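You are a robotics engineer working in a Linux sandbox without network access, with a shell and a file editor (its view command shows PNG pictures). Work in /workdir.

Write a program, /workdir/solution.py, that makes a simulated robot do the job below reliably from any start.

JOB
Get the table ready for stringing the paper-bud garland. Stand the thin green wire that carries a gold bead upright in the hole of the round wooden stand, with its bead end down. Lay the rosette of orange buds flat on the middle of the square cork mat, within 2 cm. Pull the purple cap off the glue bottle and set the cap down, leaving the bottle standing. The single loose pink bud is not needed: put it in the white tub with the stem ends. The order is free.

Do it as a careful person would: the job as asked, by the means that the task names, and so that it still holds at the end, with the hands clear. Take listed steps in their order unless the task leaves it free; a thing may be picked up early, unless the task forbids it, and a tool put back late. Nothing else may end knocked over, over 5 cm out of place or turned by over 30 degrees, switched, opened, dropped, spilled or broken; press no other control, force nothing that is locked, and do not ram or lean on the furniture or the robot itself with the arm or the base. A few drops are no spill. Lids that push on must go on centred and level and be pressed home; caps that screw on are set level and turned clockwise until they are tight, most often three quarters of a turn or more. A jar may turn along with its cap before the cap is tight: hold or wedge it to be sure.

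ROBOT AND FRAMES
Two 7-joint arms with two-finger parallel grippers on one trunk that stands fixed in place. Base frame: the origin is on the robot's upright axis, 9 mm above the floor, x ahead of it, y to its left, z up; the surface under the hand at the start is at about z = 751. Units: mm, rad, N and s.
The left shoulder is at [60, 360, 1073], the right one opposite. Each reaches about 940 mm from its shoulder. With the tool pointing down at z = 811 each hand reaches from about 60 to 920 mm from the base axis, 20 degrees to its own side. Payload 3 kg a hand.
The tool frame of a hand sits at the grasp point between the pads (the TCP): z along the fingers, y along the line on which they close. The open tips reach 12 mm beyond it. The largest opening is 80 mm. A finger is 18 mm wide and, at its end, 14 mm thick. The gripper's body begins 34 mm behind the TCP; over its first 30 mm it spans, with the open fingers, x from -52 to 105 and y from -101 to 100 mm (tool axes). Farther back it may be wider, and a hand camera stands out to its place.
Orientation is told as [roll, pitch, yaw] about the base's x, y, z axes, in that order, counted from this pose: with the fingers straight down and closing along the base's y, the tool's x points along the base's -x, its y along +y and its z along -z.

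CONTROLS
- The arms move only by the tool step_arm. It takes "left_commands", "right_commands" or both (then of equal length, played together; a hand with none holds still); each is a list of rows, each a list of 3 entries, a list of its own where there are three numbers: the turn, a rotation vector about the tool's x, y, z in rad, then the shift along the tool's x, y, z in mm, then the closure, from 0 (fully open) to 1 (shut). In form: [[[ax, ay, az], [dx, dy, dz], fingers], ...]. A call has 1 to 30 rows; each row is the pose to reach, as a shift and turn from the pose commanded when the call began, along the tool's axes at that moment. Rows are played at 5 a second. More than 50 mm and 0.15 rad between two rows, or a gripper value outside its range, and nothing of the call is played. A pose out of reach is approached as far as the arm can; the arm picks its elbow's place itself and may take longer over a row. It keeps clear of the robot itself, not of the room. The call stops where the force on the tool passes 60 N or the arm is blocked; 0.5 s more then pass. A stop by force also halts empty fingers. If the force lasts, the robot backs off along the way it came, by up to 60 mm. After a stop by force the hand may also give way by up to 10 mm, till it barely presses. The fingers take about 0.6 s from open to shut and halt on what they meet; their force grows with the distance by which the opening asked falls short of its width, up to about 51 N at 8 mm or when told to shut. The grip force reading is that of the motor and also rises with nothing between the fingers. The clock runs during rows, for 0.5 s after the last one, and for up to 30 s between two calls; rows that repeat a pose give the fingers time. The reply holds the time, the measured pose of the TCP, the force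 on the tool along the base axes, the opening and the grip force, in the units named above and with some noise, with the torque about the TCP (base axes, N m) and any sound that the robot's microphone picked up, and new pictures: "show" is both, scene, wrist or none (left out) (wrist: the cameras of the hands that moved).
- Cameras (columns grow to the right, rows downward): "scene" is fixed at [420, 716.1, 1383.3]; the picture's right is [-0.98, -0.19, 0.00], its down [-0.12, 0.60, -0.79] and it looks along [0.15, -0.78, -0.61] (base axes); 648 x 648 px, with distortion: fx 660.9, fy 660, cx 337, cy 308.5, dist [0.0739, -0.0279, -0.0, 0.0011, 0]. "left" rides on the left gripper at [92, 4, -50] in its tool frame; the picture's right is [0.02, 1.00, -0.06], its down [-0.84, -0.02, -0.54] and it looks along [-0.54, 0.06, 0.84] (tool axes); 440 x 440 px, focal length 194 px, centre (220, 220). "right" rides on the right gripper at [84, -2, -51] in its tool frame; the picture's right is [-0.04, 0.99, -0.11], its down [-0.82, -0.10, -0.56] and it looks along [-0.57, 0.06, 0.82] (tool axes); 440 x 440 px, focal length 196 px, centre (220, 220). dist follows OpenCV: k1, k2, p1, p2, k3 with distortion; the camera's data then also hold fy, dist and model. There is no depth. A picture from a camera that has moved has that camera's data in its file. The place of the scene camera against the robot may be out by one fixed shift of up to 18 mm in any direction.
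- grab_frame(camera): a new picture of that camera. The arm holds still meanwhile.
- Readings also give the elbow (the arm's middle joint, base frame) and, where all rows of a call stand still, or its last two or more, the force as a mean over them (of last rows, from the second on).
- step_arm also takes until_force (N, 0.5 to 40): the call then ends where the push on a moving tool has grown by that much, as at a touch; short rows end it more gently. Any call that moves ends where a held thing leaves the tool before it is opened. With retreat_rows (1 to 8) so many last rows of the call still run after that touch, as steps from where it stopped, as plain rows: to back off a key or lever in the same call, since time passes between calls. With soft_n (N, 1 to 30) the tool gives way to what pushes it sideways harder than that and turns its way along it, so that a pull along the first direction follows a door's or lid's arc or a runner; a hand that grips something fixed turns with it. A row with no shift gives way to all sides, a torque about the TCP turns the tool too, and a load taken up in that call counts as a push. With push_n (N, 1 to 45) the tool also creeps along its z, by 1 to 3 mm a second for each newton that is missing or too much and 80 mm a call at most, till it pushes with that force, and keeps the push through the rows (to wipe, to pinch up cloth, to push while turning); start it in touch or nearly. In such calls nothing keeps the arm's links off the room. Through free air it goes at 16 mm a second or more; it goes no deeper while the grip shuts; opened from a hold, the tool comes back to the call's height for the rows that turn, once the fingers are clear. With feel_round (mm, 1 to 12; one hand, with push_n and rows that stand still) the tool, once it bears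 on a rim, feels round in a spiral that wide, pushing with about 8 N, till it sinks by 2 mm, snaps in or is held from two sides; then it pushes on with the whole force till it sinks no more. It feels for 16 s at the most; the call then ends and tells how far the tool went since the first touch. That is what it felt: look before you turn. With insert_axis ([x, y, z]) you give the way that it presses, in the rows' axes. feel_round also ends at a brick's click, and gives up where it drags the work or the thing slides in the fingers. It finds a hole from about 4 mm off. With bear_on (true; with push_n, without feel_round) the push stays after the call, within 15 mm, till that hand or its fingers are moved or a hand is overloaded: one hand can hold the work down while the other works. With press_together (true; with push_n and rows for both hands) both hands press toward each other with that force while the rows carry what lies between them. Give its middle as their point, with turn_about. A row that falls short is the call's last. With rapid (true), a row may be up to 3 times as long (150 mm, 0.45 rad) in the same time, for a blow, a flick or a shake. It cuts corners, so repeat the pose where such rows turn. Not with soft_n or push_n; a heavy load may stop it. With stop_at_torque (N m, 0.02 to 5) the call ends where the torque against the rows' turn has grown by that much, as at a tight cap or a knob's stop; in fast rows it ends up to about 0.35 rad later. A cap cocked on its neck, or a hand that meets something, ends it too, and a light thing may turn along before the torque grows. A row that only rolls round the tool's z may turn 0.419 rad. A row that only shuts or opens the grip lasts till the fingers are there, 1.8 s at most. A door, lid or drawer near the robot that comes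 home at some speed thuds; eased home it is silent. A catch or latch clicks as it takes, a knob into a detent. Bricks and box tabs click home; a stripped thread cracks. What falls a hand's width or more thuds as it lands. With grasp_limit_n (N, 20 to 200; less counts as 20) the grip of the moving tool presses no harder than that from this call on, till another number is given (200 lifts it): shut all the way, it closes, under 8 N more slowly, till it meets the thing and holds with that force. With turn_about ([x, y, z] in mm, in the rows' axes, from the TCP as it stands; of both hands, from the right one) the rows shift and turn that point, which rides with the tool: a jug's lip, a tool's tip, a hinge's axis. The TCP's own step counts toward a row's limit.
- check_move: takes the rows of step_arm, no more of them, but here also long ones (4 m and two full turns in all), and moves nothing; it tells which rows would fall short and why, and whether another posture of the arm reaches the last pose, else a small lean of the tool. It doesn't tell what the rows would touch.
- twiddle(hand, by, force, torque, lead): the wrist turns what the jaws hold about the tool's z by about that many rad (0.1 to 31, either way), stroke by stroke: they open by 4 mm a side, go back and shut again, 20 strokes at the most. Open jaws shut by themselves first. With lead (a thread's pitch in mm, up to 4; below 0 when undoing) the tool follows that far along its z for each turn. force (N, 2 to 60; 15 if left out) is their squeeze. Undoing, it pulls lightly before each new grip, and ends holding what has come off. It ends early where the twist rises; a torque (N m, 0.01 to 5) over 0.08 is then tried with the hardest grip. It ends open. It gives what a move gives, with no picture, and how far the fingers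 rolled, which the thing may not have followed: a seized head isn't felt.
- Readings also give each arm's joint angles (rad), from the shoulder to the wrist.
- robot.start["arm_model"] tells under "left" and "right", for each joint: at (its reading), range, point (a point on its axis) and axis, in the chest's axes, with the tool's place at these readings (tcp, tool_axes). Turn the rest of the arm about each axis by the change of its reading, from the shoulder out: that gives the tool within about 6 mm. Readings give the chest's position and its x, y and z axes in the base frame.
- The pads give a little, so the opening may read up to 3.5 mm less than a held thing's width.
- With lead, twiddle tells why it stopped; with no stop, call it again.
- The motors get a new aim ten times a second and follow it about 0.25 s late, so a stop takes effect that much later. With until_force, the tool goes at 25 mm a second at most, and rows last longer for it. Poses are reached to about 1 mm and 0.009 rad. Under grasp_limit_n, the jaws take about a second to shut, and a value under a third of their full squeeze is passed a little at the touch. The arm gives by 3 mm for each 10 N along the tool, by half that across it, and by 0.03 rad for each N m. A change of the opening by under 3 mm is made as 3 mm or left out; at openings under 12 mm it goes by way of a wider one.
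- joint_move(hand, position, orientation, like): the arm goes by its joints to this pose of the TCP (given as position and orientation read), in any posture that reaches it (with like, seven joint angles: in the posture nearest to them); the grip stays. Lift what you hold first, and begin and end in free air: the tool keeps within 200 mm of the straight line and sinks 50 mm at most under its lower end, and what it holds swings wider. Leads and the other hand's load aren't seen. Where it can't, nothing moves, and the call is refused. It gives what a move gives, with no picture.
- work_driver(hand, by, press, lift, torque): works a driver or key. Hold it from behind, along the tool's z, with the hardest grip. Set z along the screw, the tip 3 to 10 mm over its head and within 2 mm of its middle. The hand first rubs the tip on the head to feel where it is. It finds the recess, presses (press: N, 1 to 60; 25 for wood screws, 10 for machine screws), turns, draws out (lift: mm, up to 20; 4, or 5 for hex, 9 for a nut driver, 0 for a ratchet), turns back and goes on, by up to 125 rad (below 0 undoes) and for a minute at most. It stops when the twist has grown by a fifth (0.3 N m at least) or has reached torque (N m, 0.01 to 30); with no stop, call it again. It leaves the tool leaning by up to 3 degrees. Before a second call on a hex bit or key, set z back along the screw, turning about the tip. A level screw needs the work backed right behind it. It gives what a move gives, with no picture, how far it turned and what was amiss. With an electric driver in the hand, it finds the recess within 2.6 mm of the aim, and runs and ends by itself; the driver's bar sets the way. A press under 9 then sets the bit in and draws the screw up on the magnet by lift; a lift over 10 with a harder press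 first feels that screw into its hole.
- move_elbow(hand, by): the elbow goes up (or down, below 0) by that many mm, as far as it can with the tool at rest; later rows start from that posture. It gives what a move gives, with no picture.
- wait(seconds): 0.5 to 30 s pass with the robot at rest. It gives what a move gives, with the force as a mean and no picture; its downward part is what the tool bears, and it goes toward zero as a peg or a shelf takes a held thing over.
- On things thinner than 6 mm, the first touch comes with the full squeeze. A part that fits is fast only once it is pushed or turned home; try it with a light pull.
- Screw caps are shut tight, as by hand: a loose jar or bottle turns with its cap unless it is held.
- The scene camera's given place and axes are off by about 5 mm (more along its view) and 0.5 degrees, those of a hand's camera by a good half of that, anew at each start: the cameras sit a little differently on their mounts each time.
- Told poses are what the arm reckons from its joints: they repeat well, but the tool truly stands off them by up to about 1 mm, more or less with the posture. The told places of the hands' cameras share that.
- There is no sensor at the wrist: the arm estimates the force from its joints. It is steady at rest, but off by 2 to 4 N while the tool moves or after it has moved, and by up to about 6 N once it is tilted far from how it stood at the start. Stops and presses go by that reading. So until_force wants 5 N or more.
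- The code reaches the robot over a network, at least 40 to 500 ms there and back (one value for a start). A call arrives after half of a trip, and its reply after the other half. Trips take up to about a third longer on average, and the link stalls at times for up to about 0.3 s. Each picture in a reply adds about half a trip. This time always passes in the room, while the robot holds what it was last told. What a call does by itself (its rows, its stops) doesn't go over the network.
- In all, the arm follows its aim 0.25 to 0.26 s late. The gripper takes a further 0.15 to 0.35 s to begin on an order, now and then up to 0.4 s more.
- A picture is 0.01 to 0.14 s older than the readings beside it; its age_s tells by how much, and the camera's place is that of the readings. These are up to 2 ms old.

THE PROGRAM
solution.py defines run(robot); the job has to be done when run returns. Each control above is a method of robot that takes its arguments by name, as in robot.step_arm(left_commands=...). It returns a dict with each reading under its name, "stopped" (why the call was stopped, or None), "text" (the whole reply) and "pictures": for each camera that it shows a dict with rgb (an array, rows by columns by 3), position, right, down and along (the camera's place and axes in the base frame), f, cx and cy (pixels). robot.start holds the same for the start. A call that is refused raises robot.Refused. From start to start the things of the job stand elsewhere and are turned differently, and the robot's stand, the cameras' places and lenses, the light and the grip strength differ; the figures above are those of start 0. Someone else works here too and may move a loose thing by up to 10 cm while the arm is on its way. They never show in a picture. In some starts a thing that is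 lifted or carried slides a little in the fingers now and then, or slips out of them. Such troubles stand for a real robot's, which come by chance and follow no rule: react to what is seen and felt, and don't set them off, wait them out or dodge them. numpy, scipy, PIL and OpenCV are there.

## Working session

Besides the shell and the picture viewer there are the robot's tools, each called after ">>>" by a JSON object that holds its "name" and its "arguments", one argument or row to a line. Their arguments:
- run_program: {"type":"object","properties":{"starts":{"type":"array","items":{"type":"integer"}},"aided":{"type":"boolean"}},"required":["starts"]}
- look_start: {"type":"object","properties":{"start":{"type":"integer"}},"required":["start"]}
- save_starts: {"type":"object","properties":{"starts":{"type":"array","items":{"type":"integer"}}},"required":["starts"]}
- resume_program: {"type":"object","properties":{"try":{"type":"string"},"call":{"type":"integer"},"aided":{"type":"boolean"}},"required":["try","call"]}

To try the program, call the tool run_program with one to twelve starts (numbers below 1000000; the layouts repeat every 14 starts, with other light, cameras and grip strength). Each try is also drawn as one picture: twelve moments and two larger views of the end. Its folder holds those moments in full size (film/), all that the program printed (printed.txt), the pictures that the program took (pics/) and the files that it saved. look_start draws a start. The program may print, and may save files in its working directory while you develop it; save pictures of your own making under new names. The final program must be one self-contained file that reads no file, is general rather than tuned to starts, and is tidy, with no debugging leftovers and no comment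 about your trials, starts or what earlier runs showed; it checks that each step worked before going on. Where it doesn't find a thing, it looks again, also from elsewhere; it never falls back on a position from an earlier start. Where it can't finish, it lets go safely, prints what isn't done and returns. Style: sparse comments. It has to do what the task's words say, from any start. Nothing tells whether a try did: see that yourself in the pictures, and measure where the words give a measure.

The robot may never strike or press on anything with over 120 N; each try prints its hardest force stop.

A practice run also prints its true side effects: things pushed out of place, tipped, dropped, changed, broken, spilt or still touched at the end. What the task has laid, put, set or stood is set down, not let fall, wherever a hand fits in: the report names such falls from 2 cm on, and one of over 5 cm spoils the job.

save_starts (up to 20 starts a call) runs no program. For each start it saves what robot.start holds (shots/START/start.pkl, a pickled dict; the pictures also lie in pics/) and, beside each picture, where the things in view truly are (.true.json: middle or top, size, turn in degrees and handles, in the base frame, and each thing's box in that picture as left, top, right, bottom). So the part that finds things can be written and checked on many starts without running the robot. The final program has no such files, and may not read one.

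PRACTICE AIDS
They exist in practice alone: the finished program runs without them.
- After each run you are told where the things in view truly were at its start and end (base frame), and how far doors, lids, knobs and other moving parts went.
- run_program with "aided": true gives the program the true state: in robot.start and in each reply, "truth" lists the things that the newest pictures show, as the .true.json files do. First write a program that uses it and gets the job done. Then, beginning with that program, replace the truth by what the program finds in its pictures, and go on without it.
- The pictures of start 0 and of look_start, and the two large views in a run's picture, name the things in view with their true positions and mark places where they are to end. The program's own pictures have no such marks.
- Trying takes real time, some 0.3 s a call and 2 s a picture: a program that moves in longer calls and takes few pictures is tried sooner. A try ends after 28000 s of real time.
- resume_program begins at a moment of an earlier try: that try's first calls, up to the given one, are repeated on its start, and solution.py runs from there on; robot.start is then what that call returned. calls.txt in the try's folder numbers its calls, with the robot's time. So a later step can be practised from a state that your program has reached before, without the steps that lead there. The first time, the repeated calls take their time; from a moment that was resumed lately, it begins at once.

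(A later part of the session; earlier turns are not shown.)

>>> {"name": "run_program", "arguments": {
  "starts": [0,1,2,3,5,6,7],
  "aided": true
}}

```text
start 0: the program ran to its end; ended at 8 s after 3 calls; force stops 0; side effects: none; picture: runs/006_start0/film.png
truly, at the start (base frame, mm): garland wire middle [477.0, 67.0, 755.0], turned -72.0 degrees; wire stand middle [920.0, -63.0, 765.0], turned 115.0 degrees; bud rosette middle [568.0, -71.0, 755.0], turned -78.0 degrees; cork mat top [670.0, -25.0, 757.0], turned -91.0 degrees; glue bottle middle [809.0, -97.0, 813.0], turned 62.0 degrees; dyed paper bud middle [493.0, 314.0, 754.0], turned -68.0 degrees; white tub middle [713.0, 153.0, 767.0], turned -98.0 degrees; awl middle [618.0, -356.0, 758.0], turned -92.0 degrees; glue cap middle [809.0, -97.0, 867.0], turned 62.0 degrees; bud rosette middle [827.0, -266.0, 759.0], turned -75.0 degrees; desk fan vanes middle [970.0, -326.0, 942.0], turned to 0.0 degrees (shut 0.0, open 180.0); bud rosette middle [829.0, -200.0, 759.0], turned -92.0 degrees; cork mat middle [670.0, -25.0, 754.0], turned -88.0 degrees; steel tray middle [857.0, -234.0, 758.0], turned -92.0 degrees; bud rosette middle [889.0, -203.0, 759.0], turned -58.0 degrees; medium-stemmed paper bud middle [769.0, 307.0, 759.0], turned 57.0 degrees
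truly, at the end (base frame, mm): garland wire middle [477.0, 67.0, 755.0], turned -72.0 degrees; wire stand middle [920.0, -63.0, 765.0], turned 115.0 degrees; bud rosette middle [568.0, -71.0, 755.0], turned -78.0 degrees; cork mat top [670.0, -25.0, 757.0], turned -91.0 degrees; glue bottle middle [809.0, -97.0, 813.0], turned 62.0 degrees; dyed paper bud middle [493.0, 314.0, 754.0], turned -68.0 degrees; white tub middle [713.0, 153.0, 767.0], turned -98.0 degrees; awl middle [618.0, -356.0, 758.0], turned -92.0 degrees; steel dish middle [686.0, 518.0, 764.0], turned -92.0 degrees
truly, parts that move: desk fan vanes turns from 0 (shut) to 180 (open) degrees: 0 at the start, 0 to 0 on the way, 0 at the end

start 1: the program ran to its end; ended at 7 s after 3 calls; force stops 0; side effects: none; picture: runs/006_start1/film.png
truly, at the start (base frame, mm): garland wire middle [426.0, 105.0, 768.0], turned -102.0 degrees; wire stand middle [857.0, 15.0, 778.0], turned -86.0 degrees; bud rosette middle [391.0, -43.0, 768.0], turned 36.0 degrees; cork mat top [612.0, 15.0, 770.0], turned -79.0 degrees; glue bottle middle [749.0, -305.0, 826.0], turned 161.0 degrees; dyed paper bud middle [428.0, 307.0, 767.0], turned -49.0 degrees; white tub middle [639.0, 212.0, 780.0], turned -80.0 degrees; awl middle [588.0, -311.0, 772.0], turned -89.0 degrees; cork mat middle [612.0, 15.0, 767.0], turned -76.0 degrees; glue cap middle [749.0, -305.0, 880.0], turned 161.0 degrees; white card disc middle [716.0, 148.0, 764.0], turned -89.0 degrees; white card disc middle [720.0, 138.0, 765.0], turned -89.0 degrees; white card disc middle [715.0, 103.0, 765.0], turned -48.0 degrees; printed card disc middle [757.0, 173.0, 764.0], turned -64.0 degrees; short-stemmed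 paper bud middle [742.0, 307.0, 772.0], turned -107.0 degrees; white card disc middle [773.0, 125.0, 765.0], turned -72.0 degrees
truly, at the end (base frame, mm): garland wire middle [426.0, 105.0, 768.0], turned -102.0 degrees; wire stand middle [857.0, 15.0, 778.0], turned -86.0 degrees; bud rosette middle [391.0, -43.0, 768.0], turned 36.0 degrees; cork mat top [612.0, 15.0, 770.0], turned -79.0 degrees; glue bottle middle [749.0, -305.0, 826.0], turned 161.0 degrees; dyed paper bud middle [428.0, 307.0, 767.0], turned -49.0 degrees; white tub middle [639.0, 212.0, 780.0], turned -80.0 degrees; awl middle [588.0, -311.0, 772.0], turned -89.0 degrees; steel dish middle [604.0, 566.0, 779.0], turned -89.0 degrees; glue cap middle [749.0, -305.0, 880.0], turned 161.0 degrees
truly, parts that move: desk fan vanes turns from 0 (shut) to 180 (open) degrees: 0 at the start, 0 to 0 on the way, 0 at the end

start 2: the program ran to its end; ended at 8 s after 3 calls; force stops 0; side effects: none; picture: runs/006_start2/film.png
truly, at the start (base frame, mm): garland wire middle [465.0, 61.0, 771.0], turned -105.0 degrees; wire stand middle [912.0, -39.0, 780.0], turned 3.0 degrees; bud rosette middle [372.0, -15.0, 771.0], turned 68.0 degrees; cork mat top [672.0, -60.0, 772.0], turned -114.0 degrees; glue bottle middle [717.0, -255.0, 828.0], turned -129.0 degrees; dyed paper bud middle [598.0, 367.0, 769.0], turned 126.0 degrees; white tub middle [729.0, 119.0, 782.0], turned -86.0 degrees; glue cap middle [717.0, -255.0, 882.0], turned -129.0 degrees; awl middle [639.0, -398.0, 774.0], turned -148.0 degrees; medium-stemmed paper bud middle [767.0, 271.0, 774.0], turned 55.0 degrees; long-stemmed paper bud middle [785.0, 253.0, 774.0], turned -19.0 degrees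; medium-stemmed paper bud middle [789.0, 260.0, 774.0], turned -39.0 degrees; short-stemmed paper bud middle [804.0, 214.0, 775.0], turned -113.0 degrees; cork mat middle [672.0, -60.0, 769.0], turned -111.0 degrees; white card disc middle [769.0, 21.0, 767.0], turned -90.0 degrees; short-stemmed paper bud middle [825.0, 217.0, 774.0], turned -24.0 degrees
truly, at the end (base frame, mm): garland wire middle [465.0, 61.0, 771.0], turned -105.0 degrees; wire stand middle [912.0, -39.0, 780.0], turned 3.0 degrees; bud rosette middle [372.0, -15.0, 771.0], turned 68.0 degrees; cork mat top [672.0, -60.0, 772.0], turned -114.0 degrees; glue bottle middle [717.0, -255.0, 828.0], turned -129.0 degrees; dyed paper bud middle [598.0, 367.0, 769.0], turned 126.0 degrees; white tub middle [729.0, 119.0, 782.0], turned -86.0 degrees; awl middle [639.0, -398.0, 774.0], turned -148.0 degrees; glue cap middle [717.0, -255.0, 882.0], turned -129.0 degrees; steel dish middle [691.0, 485.0, 779.0], turned -94.0 degrees
truly, parts that move: desk fan vanes turns from 0 (shut) to 180 (open) degrees: 0 at the start, 0 to 0 on the way, 0 at the end

start 3: the program ran to its end; ended at 6 s after 3 calls; force stops 0; side effects: none; picture: runs/006_start3/film.png
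truly, at the start (base frame, mm): garland wire middle [456.0, 92.0, 769.0], turned -104.0 degrees; wire stand middle [825.0, -27.0, 779.0], turned 11.0 degrees; bud rosette middle [592.0, -114.0, 769.0], turned 45.0 degrees; cork mat top [670.0, 22.0, 771.0], turned -95.0 degrees; glue bottle middle [672.0, -166.0, 827.0], turned -162.0 degrees; dyed paper bud middle [496.0, 396.0, 767.0], turned 109.0 degrees; white tub middle [699.0, 212.0, 781.0], turned -82.0 degrees; glue cap middle [672.0, -166.0, 880.0], turned -162.0 degrees; awl middle [660.0, -308.0, 772.0], turned -85.0 degrees; cork mat middle [670.0, 22.0, 768.0], turned -92.0 degrees; bud rosette middle [857.0, -191.0, 773.0], turned -68.0 degrees; white card disc middle [723.0, 109.0, 765.0], turned -83.0 degrees; bud rosette middle [850.0, -126.0, 773.0], turned -85.0 degrees; white card disc middle [756.0, 159.0, 765.0], turned -85.0 degrees; white card disc middle [752.0, 97.0, 765.0], turned -76.0 degrees; white card disc middle [762.0, 123.0, 765.0], turned -92.0 degrees
truly, at the end (base frame, mm): garland wire middle [456.0, 92.0, 769.0], turned -104.0 degrees; wire stand middle [825.0, -27.0, 779.0], turned 11.0 degrees; bud rosette middle [592.0, -114.0, 769.0], turned 45.0 degrees; cork mat top [670.0, 22.0, 771.0], turned -95.0 degrees; glue bottle middle [672.0, -166.0, 827.0], turned -162.0 degrees; dyed paper bud middle [496.0, 396.0, 767.0], turned 109.0 degrees; white tub middle [699.0, 212.0, 781.0], turned -82.0 degrees; steel dish middle [615.0, 568.0, 777.0], turned -85.0 degrees; awl middle [660.0, -308.0, 772.0], turned -85.0 degrees; glue cap middle [672.0, -166.0, 880.0], turned -162.0 degrees; medium-stemmed paper bud middle [725.0, 369.0, 772.0], turned 65.0 degrees
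truly, parts that move: desk fan vanes turns from 0 (shut) to 180 (open) degrees: 0 at the start, 0 to 0 on the way, 0 at the end

start 5: the program ran to its end; ended at 8 s after 3 calls; force stops 0; side effects: none; picture: runs/006_start5/film.png
truly, at the start (base frame, mm): garland wire middle [403.0, 131.0, 772.0], turned -84.0 degrees; wire stand middle [585.0, -78.0, 782.0], turned -19.0 degrees; bud rosette middle [356.0, 35.0, 772.0], turned 160.0 degrees; cork mat top [617.0, 85.0, 774.0], turned -73.0 degrees; glue bottle middle [493.0, -19.0, 830.0], turned -78.0 degrees; dyed paper bud middle [522.0, 290.0, 770.0], turned -30.0 degrees; white tub middle [649.0, 270.0, 784.0], turned -87.0 degrees; glue cap middle [493.0, -19.0, 884.0], turned -78.0 degrees; awl middle [550.0, -246.0, 775.0], turned -88.0 degrees; desk fan vanes middle [948.0, -179.0, 959.0], turned to 0.0 degrees (shut 0.0, open 180.0); bud rosette middle [798.0, -141.0, 776.0], turned -67.0 degrees; bud rosette middle [791.0, -75.0, 776.0], turned -84.0 degrees; steel tray middle [824.0, -105.0, 775.0], turned -84.0 degrees; bud rosette middle [850.0, -70.0, 776.0], turned -50.0 degrees; cork mat middle [617.0, 85.0, 771.0], turned -70.0 degrees; desk fan speed dial middle [940.0, -174.0, 815.0], turned to 0.0 degrees (shut 0.0, open 120.0)
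truly, at the end (base frame, mm): garland wire middle [403.0, 131.0, 772.0], turned -84.0 degrees; wire stand middle [585.0, -78.0, 782.0], turned -19.0 degrees; bud rosette middle [356.0, 35.0, 772.0], turned 160.0 degrees; cork mat top [617.0, 85.0, 774.0], turned -73.0 degrees; glue bottle middle [493.0, -19.0, 830.0], turned -78.0 degrees; dyed paper bud middle [522.0, 290.0, 770.0], turned -30.0 degrees; white tub middle [649.0, 270.0, 784.0], turned -87.0 degrees; steel dish middle [558.0, 610.0, 781.0], turned -24.0 degrees; awl middle [550.0, -246.0, 775.0], turned -88.0 degrees
truly, parts that move: desk fan vanes turns from 0 (shut) to 180 (open) degrees: 0 at the start, 0 to 0 on the way, 0 at the end; desk fan speed dial turns from 0 (shut) to 120 (open) degrees: 0 at the start, 0 to 0 on the way, 0 at the end

start 6: the program ran to its end; ended at 9 s after 3 calls; force stops 0; side effects: none; picture: runs/006_start6/film.png
truly, at the start (base frame, mm): garland wire middle [397.0, 49.0, 759.0], turned -74.0 degrees; wire stand middle [686.0, -168.0, 769.0], turned -90.0 degrees; bud rosette middle [448.0, -36.0, 759.0], turned -100.0 degrees; cork mat top [620.0, -48.0, 761.0], turned -107.0 degrees; glue bottle middle [704.0, -327.0, 817.0], turned -87.0 degrees; dyed paper bud middle [526.0, 229.0, 757.0], turned -129.0 degrees; white tub middle [651.0, 140.0, 771.0], turned -83.0 degrees; glue cap middle [704.0, -327.0, 870.0], turned -87.0 degrees; awl middle [644.0, -368.0, 762.0], turned -92.0 degrees; white card disc middle [702.0, 46.0, 755.0], turned -123.0 degrees; cork mat middle [620.0, -48.0, 758.0], turned -104.0 degrees; printed card disc middle [730.0, 103.0, 755.0], turned -76.0 degrees; white card disc middle [709.0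, 32.0, 755.0], turned -116.0 degrees; white card disc middle [708.0, 21.0, 756.0], turned -116.0 degrees; printed card disc middle [710.0, 17.0, 757.0], turned -116.0 degrees; white card disc middle [712.0, 20.0, 756.0], turned -116.0 degrees
truly, at the end (base frame, mm): garland wire middle [397.0, 49.0, 759.0], turned -74.0 degrees; wire stand middle [686.0, -168.0, 769.0], turned -90.0 degrees; bud rosette middle [448.0, -36.0, 759.0], turned -100.0 degrees; cork mat top [620.0, -48.0, 761.0], turned -107.0 degrees; glue bottle middle [704.0, -327.0, 817.0], turned -87.0 degrees; dyed paper bud middle [526.0, 229.0, 757.0], turned -129.0 degrees; white tub middle [651.0, 140.0, 771.0], turned -83.0 degrees; steel dish middle [589.0, 504.0, 769.0], turned -88.0 degrees; glue cap middle [704.0, -327.0, 870.0], turned -87.0 degrees; awl middle [644.0, -368.0, 762.0], turned -92.0 degrees; medium-stemmed paper bud middle [687.0, 300.0, 762.0], turned 61.0 degrees; printed card strip middle [609.0, 655.0, 755.0], turned -84.0 degrees
truly, parts that move: desk fan vanes turns from 0 (shut) to 180 (open) degrees: 0 at the start, 0 to 0 on the way, 0 at the end

start 7: the program ran to its end; ended at 8 s after 3 calls; force stops 0; side effects: none; picture: runs/006_start7/film.png
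truly, at the start (base frame, mm): garland wire middle [348.0, -32.0, 770.0], turned -99.0 degrees; wire stand middle [793.0, -48.0, 780.0], turned 8.0 degrees; bud rosette middle [403.0, -100.0, 770.0], turned -151.0 degrees; cork mat top [561.0, -119.0, 772.0], turned -74.0 degrees; glue bottle middle [470.0, -207.0, 828.0], turned 87.0 degrees; dyed paper bud middle [451.0, 142.0, 768.0], turned -69.0 degrees; white tub middle [574.0, 59.0, 782.0], turned -66.0 degrees; glue cap middle [470.0, -207.0, 881.0], turned 87.0 degrees; awl middle [472.0, -431.0, 773.0], turned -35.0 degrees; printed card disc middle [653.0, 84.0, 766.0], turned -81.0 degrees; white card disc middle [624.0, -2.0, 766.0], turned -73.0 degrees; white card disc middle [650.0, 17.0, 766.0], turned -108.0 degrees; white card disc middle [660.0, 12.0, 767.0], turned -71.0 degrees; printed card disc middle [664.0, 10.0, 767.0], turned -71.0 degrees; white card disc middle [627.0, -40.0, 766.0], turned -58.0 degrees; printed card disc middle [655.0, -21.0, 766.0], turned -140.0 degrees
truly, at the end (base frame, mm): garland wire middle [348.0, -32.0, 770.0], turned -99.0 degrees; wire stand middle [793.0, -48.0, 780.0], turned 8.0 degrees; bud rosette middle [403.0, -100.0, 770.0], turned -151.0 degrees; cork mat top [561.0, -119.0, 772.0], turned -74.0 degrees; glue bottle middle [470.0, -207.0, 828.0], turned 87.0 degrees; dyed paper bud middle [451.0, 142.0, 768.0], turned -69.0 degrees; white tub middle [574.0, 59.0, 782.0], turned -66.0 degrees; glue cap middle [470.0, -207.0, 881.0], turned 87.0 degrees; awl middle [472.0, -431.0, 773.0], turned -35.0 degrees; steel dish middle [496.0, 417.0, 779.0], turned -58.0 degrees; printed card strip middle [515.0, 578.0, 766.0], turned -82.0 degrees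; punch button middle [642.0, 512.0, 810.0], slid to -0.0 (shut 0.0, open 8.0); printed card strip middle [513.0, 633.0, 766.0], turned -89.0 degrees; long-stemmed paper bud middle [614.0, 324.0, 775.0], turned -159.0 degrees; long-stemmed paper bud middle [620.0, 308.0, 773.0], turned -59.0 degrees; long-stemmed paper bud middle [625.0, 304.0, 777.0], turned -80.0 degrees
truly, parts that move: desk fan vanes turns from 0 (shut) to 180 (open) degrees: 0 at the start, 0 to 0 on the way, 0 at the end; punch button slides from 0 (shut) to 8 (open) mm: -0 at the start, -0 to -0 on the way, -0 at the end
```

```bash
mkdir -p /workdir/dev/src; cd /workdir; cat > dev/src/a_base.py <<'E'
"""Gets the table ready for stringing the paper-bud garland. Units: mm, rad, N; base frame unless said otherwise."""
import cv2
import numpy as np
from scipy import ndimage
from scipy.optimize import least_squares, minimize
from scipy.spatial import cKDTree
from scipy.spatial.transform import Rotation

HANDS = ('left', 'right')
UP = np.array([0., 0., 1.])
FINGERS_DOWN = np.diag([-1., 1., -1.])

# Nominal sizes of the things.
MAT_SIDE, MAT_TOP = 100, 6
STAND_RADIUS, STAND_TOP = 35, 28
TUB_SIZE, TUB_TOP = (102, 145), 32
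ROSETTE_RADIUS = 26.5
BOTTLE_RADIUS, BOTTLE_TOP = 19.5, 128
WIRE_LENGTH, WIRE_STUB, BEAD_RADIUS = 140, 26, 6


class Trouble(Exception):
    """A step did not work out."""


def norm(v):
    return np.linalg.norm(v, axis=-1)


def unit(v):
    return v / norm(v)[..., None]


def turn(axis, degrees):
    return Rotation.from_euler(axis, degrees, degrees=True).as_matrix()


def heading(degrees):
    a = np.radians(degrees)
    return np.stack([np.cos(a), np.sin(a)], -1)


def bearing(v):
    return np.degrees(np.arctan2(v[1], v[0]))


def at(xy, z):
    xy = np.asarray(xy, float)[..., :2]
    return np.concatenate([xy, np.broadcast_to(z, xy.shape[:-1])[..., None]], -1)


def tool(yaw=0., lean=0., spin=0.):
    """Tool axes with the fingers leaning toward the yaw; without spin the camera is on the lower side."""
    return turn('z', yaw) @ turn('y', -lean) @ FINGERS_DOWN @ turn('z', spin)


def angle_between(a, b):
    return Rotation.from_matrix(a @ np.swapaxes(b, -1, -2)).magnitude()


def disc(radius):
    size = 2 * int(round(radius)) + 1
    return cv2.getStructuringElement(cv2.MORPH_ELLIPSE, (size, size))


def grow(mask, radius):
    return cv2.dilate(mask.astype(np.uint8), disc(radius)) > 0


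def shrink(mask, radius):
    return cv2.erode(mask.astype(np.uint8), disc(radius)) > 0


def blobs(mask, least, most):
    """The (column, row) pixels of each connected patch with an area in that range."""
    count, labels, stats, _ = cv2.connectedComponentsWithStats(mask.astype(np.uint8))
    for k in range(1, count):
        x, y, w, h, area = stats[k]
        if least <= area <= most:
            yield np.argwhere(labels[y:y + h, x:x + w] == k)[:, ::-1] + [x, y]


E
cat > dev/src/b_view.py <<'E'
class View:
    """One picture with its camera, and what colour each of its pixels has."""

    def __init__(self, picture, offset=0.):
        self.rgb = picture['rgb'].astype(np.float32)
        self.origin = np.array(picture['position'], float) + offset
        self.axes = np.array([picture[k] for k in ('right', 'down', 'along')], float)
        self.focal = np.array([picture['f'], picture.get('fy', picture['f'])], float)
        self.centre = np.array([picture['cx'], picture['cy']], float) - PIXEL_ORIGIN
        self.dist = np.array(picture.get('dist', np.zeros(5)), float)

    def distort(self, n):
        if not self.dist.any():
            return n
        k1, k2, p1, p2, k3 = self.dist
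        x, y = n[..., 0], n[..., 1]
        r = np.minimum(x * x + y * y, 1.)
        tangent = np.stack([2 * p1 * x * y + p2 * (r + 2 * x * x), p1 * (r + 2 * y * y) + 2 * p2 * x * y], -1)
        return n * (1 + r * (k1 + r * (k2 + r * k3)))[..., None] + tangent

    def project(self, points):
        c = (points - self.origin) @ self.axes.T
        pixels = self.distort(np.clip(c[..., :2] / np.maximum(c[..., 2:], 1.), -3, 3)) * self.focal + self.centre
        return np.where(c[..., 2:] > 1, pixels, -99.)

    def ray(self, pixels):
        n = goal = (np.asarray(pixels, float) - self.centre) / self.focal
        for _ in range(5):
            n = n + goal - self.distort(n)
        return unit(at(n, 1.) @ self.axes)

    def on_plane(self, pixels, z):
        ray = self.ray(pixels)
        return self.origin + ray * ((z - self.origin[2]) / np.minimum(ray[..., 2], -1e-3))[..., None]

    def sample(self, points, image=None):
        return sample(self.rgb if image is None else image, self.project(points))


def sample(image, pixels):
    """Interpolated values at (column, row) places, zero outside the image."""
    pixels = np.asarray(pixels, np.float32)
    shape = pixels.shape[:-1]
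    flat = pixels.reshape(-1, 2)
    padded = np.pad(flat, ((0, -len(flat) % 256), (0, 0))).reshape(-1, 256, 2)
    values = cv2.remap(image.astype(np.float32, copy=False), padded, None, cv2.INTER_LINEAR)
    return values.reshape(-1, *image.shape[2:])[:len(flat)].reshape(*shape, *image.shape[2:])


E
sed -i 's/^FINGERS_DOWN = .*/&\nPIXEL_ORIGIN = 0.5/' dev/src/a_base.py
cat dev/src/a_base.py dev/src/b_view.py - > dev/t3.py <<'E'
import pickle,glob
L=pickle.load(open('dev/layouts.pkl','rb'))
rows=[]
for s in(0,2,5):
    log=pickle.load(open(f'runs/006_start{s}/log.pkl','rb')); z=L[s]['white tub']['foot_top_z'][0]
    X,Y=np.meshgrid(np.arange(1150,200,-2.5),np.arange(600,-600,-2.5),indexing='ij')
    P=np.stack([X,Y,X*0+z],-1)
    rows.append(np.hstack([View(log[k]['pictures'][c]).sample(P) for k,c in[(1,'left'),(1,'right'),(2,'left'),(2,'right')]]))
cv2.imwrite('view/a.png',np.vstack(rows)[...,::-1])
E
python3 dev/t3.py
```

```text
[ WARN:0@0.515] global loadsave.cpp:1063 imwrite_ Unsupported depth image for selected encoder is fallbacked to CV_8U.
```

View /workdir/view/a.png

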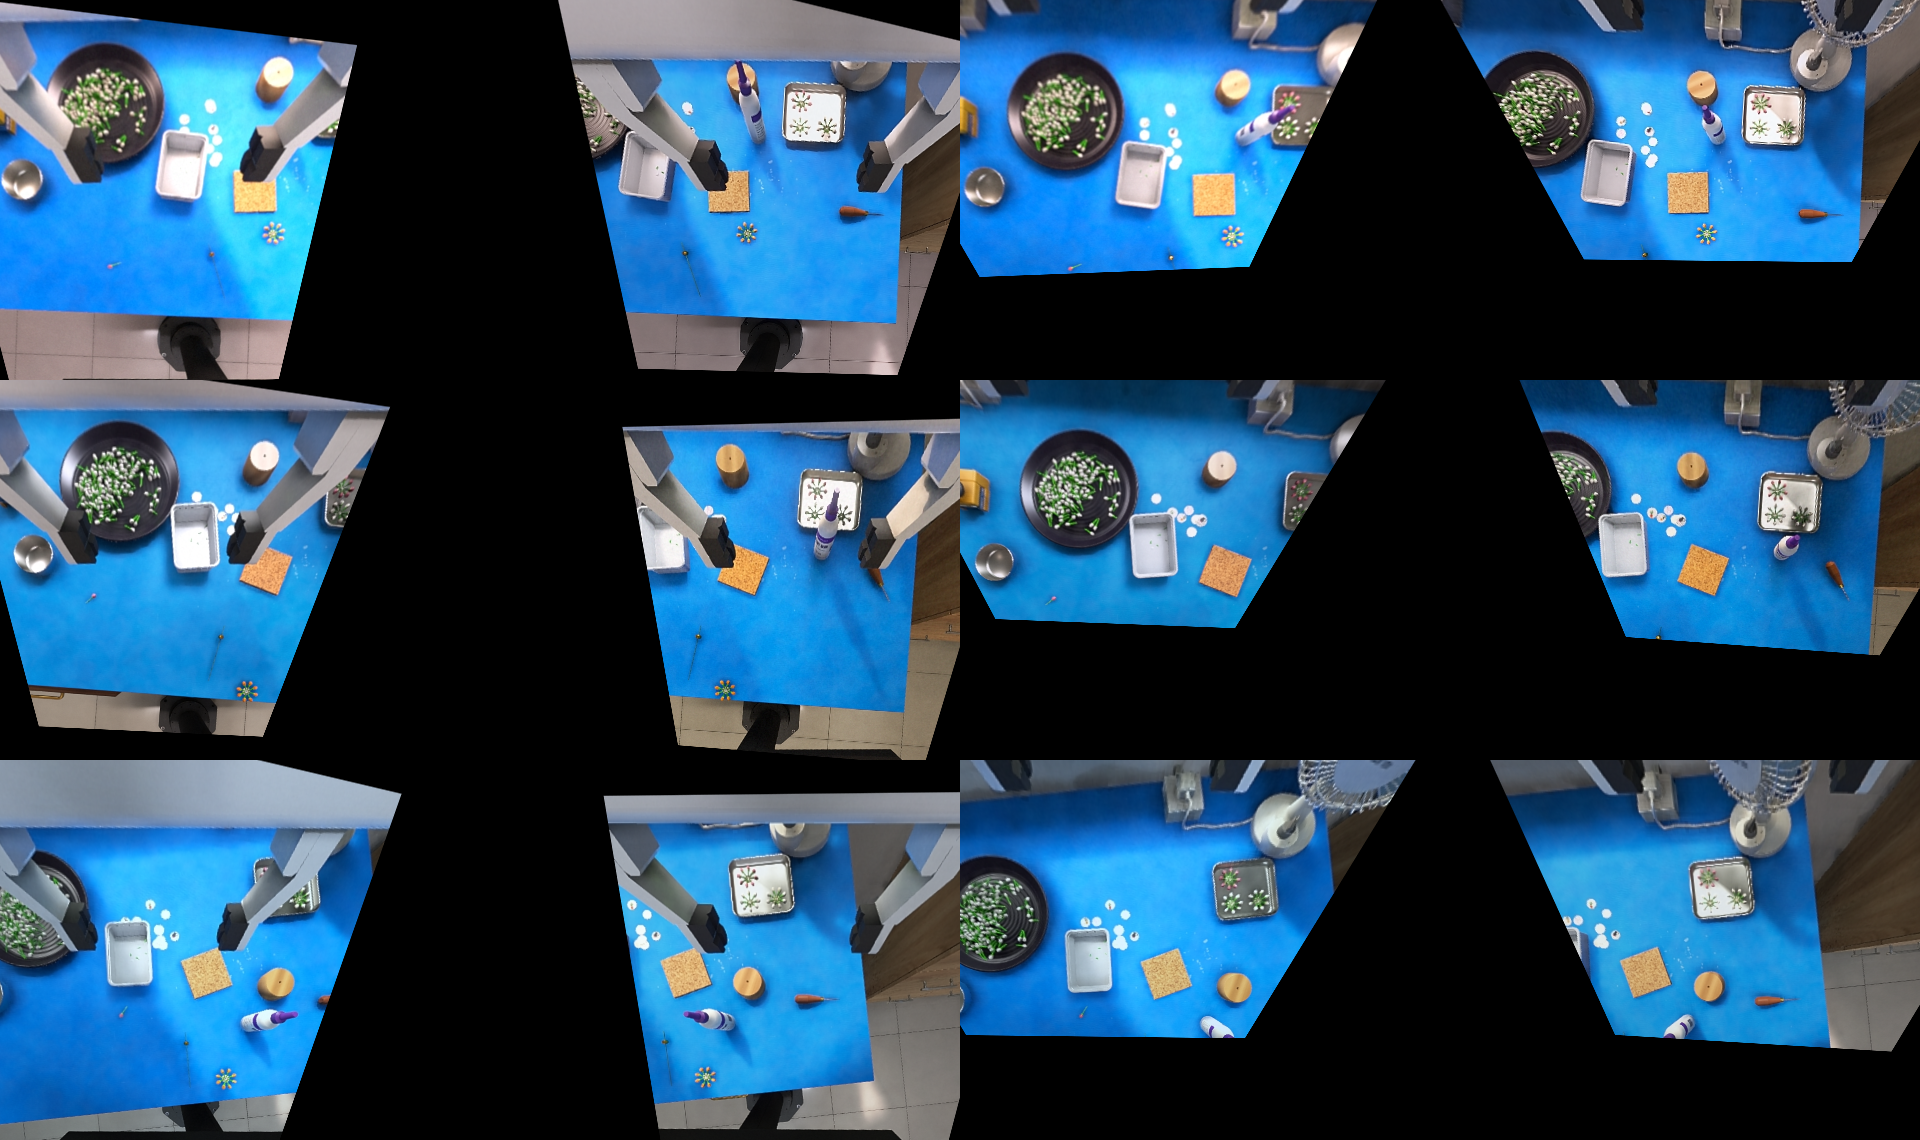

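```bash
cd /workdir && ls . dev dev/src runs view | head -120 && cat dev/src/a_base.py dev/src/b_view.py
```

```text
.:
dev
pics
runs
shots
solution.py
start0
view

dev:
crop.py
kin.py
layouts.pkl
lib0.py
lib1.py
mont.py
src
t1.py
t2.py
t3.py
tab.py
tab2.py

dev/src:
a_base.py
b_view.py

runs:
002_start0
003_start4
004_start4
005_start10
006_start0
006_start1
006_start2
006_start3
006_start5
006_start6
006_start7

view:
a.png
b.png
"""Gets the table ready for stringing the paper-bud garland. Units: mm, rad, N; base frame unless said otherwise."""
import cv2
import numpy as np
from scipy import ndimage
from scipy.optimize import least_squares, minimize
from scipy.spatial import cKDTree
from scipy.spatial.transform import Rotation

HANDS = ('left', 'right')
UP = np.array([0., 0., 1.])
FINGERS_DOWN = np.diag([-1., 1., -1.])
PIXEL_ORIGIN = 0.5

# Nominal sizes of the things.
MAT_SIDE, MAT_TOP = 100, 6
STAND_RADIUS, STAND_TOP = 35, 28
TUB_SIZE, TUB_TOP = (102, 145), 32
ROSETTE_RADIUS = 26.5
BOTTLE_RADIUS, BOTTLE_TOP = 19.5, 128
WIRE_LENGTH, WIRE_STUB, BEAD_RADIUS = 140, 26, 6


class Trouble(Exception):
    """A step did not work out."""


def norm(v):
    return np.linalg.norm(v, axis=-1)


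def unit(v):
    return v / norm(v)[..., None]


def turn(axis, degrees):
    return Rotation.from_euler(axis, degrees, degrees=True).as_matrix()


def heading(degrees):
    a = np.radians(degrees)
    return np.stack([np.cos(a), np.sin(a)], -1)


def bearing(v):
    return np.degrees(np.arctan2(v[1], v[0]))


def at(xy, z):
    xy = np.asarray(xy, float)[..., :2]
    return np.concatenate([xy, np.broadcast_to(z, xy.shape[:-1])[..., None]], -1)


def tool(yaw=0., lean=0., spin=0.):
    """Tool axes with the fingers leaning toward the yaw; without spin the camera is on the lower side."""
    return turn('z', yaw) @ turn('y', -lean) @ FINGERS_DOWN @ turn('z', spin)


def angle_between(a, b):
    return Rotation.from_matrix(a @ np.swapaxes(b, -1, -2)).magnitude()


def disc(radius):
    size = 2 * int(round(radius)) + 1
    return cv2.getStructuringElement(cv2.MORPH_ELLIPSE, (size, size))


def grow(mask, radius):
    return cv2.dilate(mask.astype(np.uint8), disc(radius)) > 0


def shrink(mask, radius):
    return cv2.erode(mask.astype(np.uint8), disc(radius)) > 0


def blobs(mask, least, most):
    """The (column, row) pixels of each connected patch with an area in that range."""
    count, labels, stats, _ = cv2.connectedComponentsWithStats(mask.astype(np.uint8))
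    for k in range(1, count):
        x, y, w, h, area = stats[k]
        if least <= area <= most:
            yield np.argwhere(labels[y:y + h, x:x + w] == k)[:, ::-1] + [x, y]


class View:
    """One picture with its camera, and what colour each of its pixels has."""

    def __init__(self, picture, offset=0.):
        self.rgb = picture['rgb'].astype(np.float32)
        self.origin = np.array(picture['position'], float) + offset
        self.axes = np.array([picture[k] for k in ('right', 'down', 'along')], float)
        self.focal = np.array([picture['f'], picture.get('fy', picture['f'])], float)
        self.centre = np.array([picture['cx'], picture['cy']], float) - PIXEL_ORIGIN
        self.dist = np.array(picture.get('dist', np.zeros(5)), float)

    def distort(self, n):
        if not self.dist.any():
            return n
        k1, k2, p1, p2, k3 = self.dist
        x, y = n[..., 0], n[..., 1]
        r = np.minimum(x * x + y * y, 1.)
        tangent = np.stack([2 * p1 * x * y + p2 * (r + 2 * x * x), p1 * (r + 2 * y * y) + 2 * p2 * x * y], -1)
        return n * (1 + r * (k1 + r * (k2 + r * k3)))[..., None] + tangent

    def project(self, points):
        c = (points - self.origin) @ self.axes.T
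        pixels = self.distort(np.clip(c[..., :2] / np.maximum(c[..., 2:], 1.), -3, 3)) * self.focal + self.centre
        return np.where(c[..., 2:] > 1, pixels, -99.)

    def ray(self, pixels):
        n = goal = (np.asarray(pixels, float) - self.centre) / self.focal
        for _ in range(5):
            n = n + goal - self.distort(n)
        return unit(at(n, 1.) @ self.axes)

    def on_plane(self, pixels, z):
        ray = self.ray(pixels)
        return self.origin + ray * ((z - self.origin[2]) / np.minimum(ray[..., 2], -1e-3))[..., None]

    def sample(self, points, image=None):
        return sample(self.rgb if image is None else image, self.project(points))


def sample(image, pixels):
    """Interpolated values at (column, row) places, zero outside the image."""
    pixels = np.asarray(pixels, np.float32)
    shape = pixels.shape[:-1]
    flat = pixels.reshape(-1, 2)
    padded = np.pad(flat, ((0, -len(flat) % 256), (0, 0))).reshape(-1, 256, 2)
    values = cv2.remap(image.astype(np.float32, copy=False), padded, None, cv2.INTER_LINEAR)
    return values.reshape(-1, *image.shape[2:])[:len(flat)].reshape(*shape, *image.shape[2:])
```

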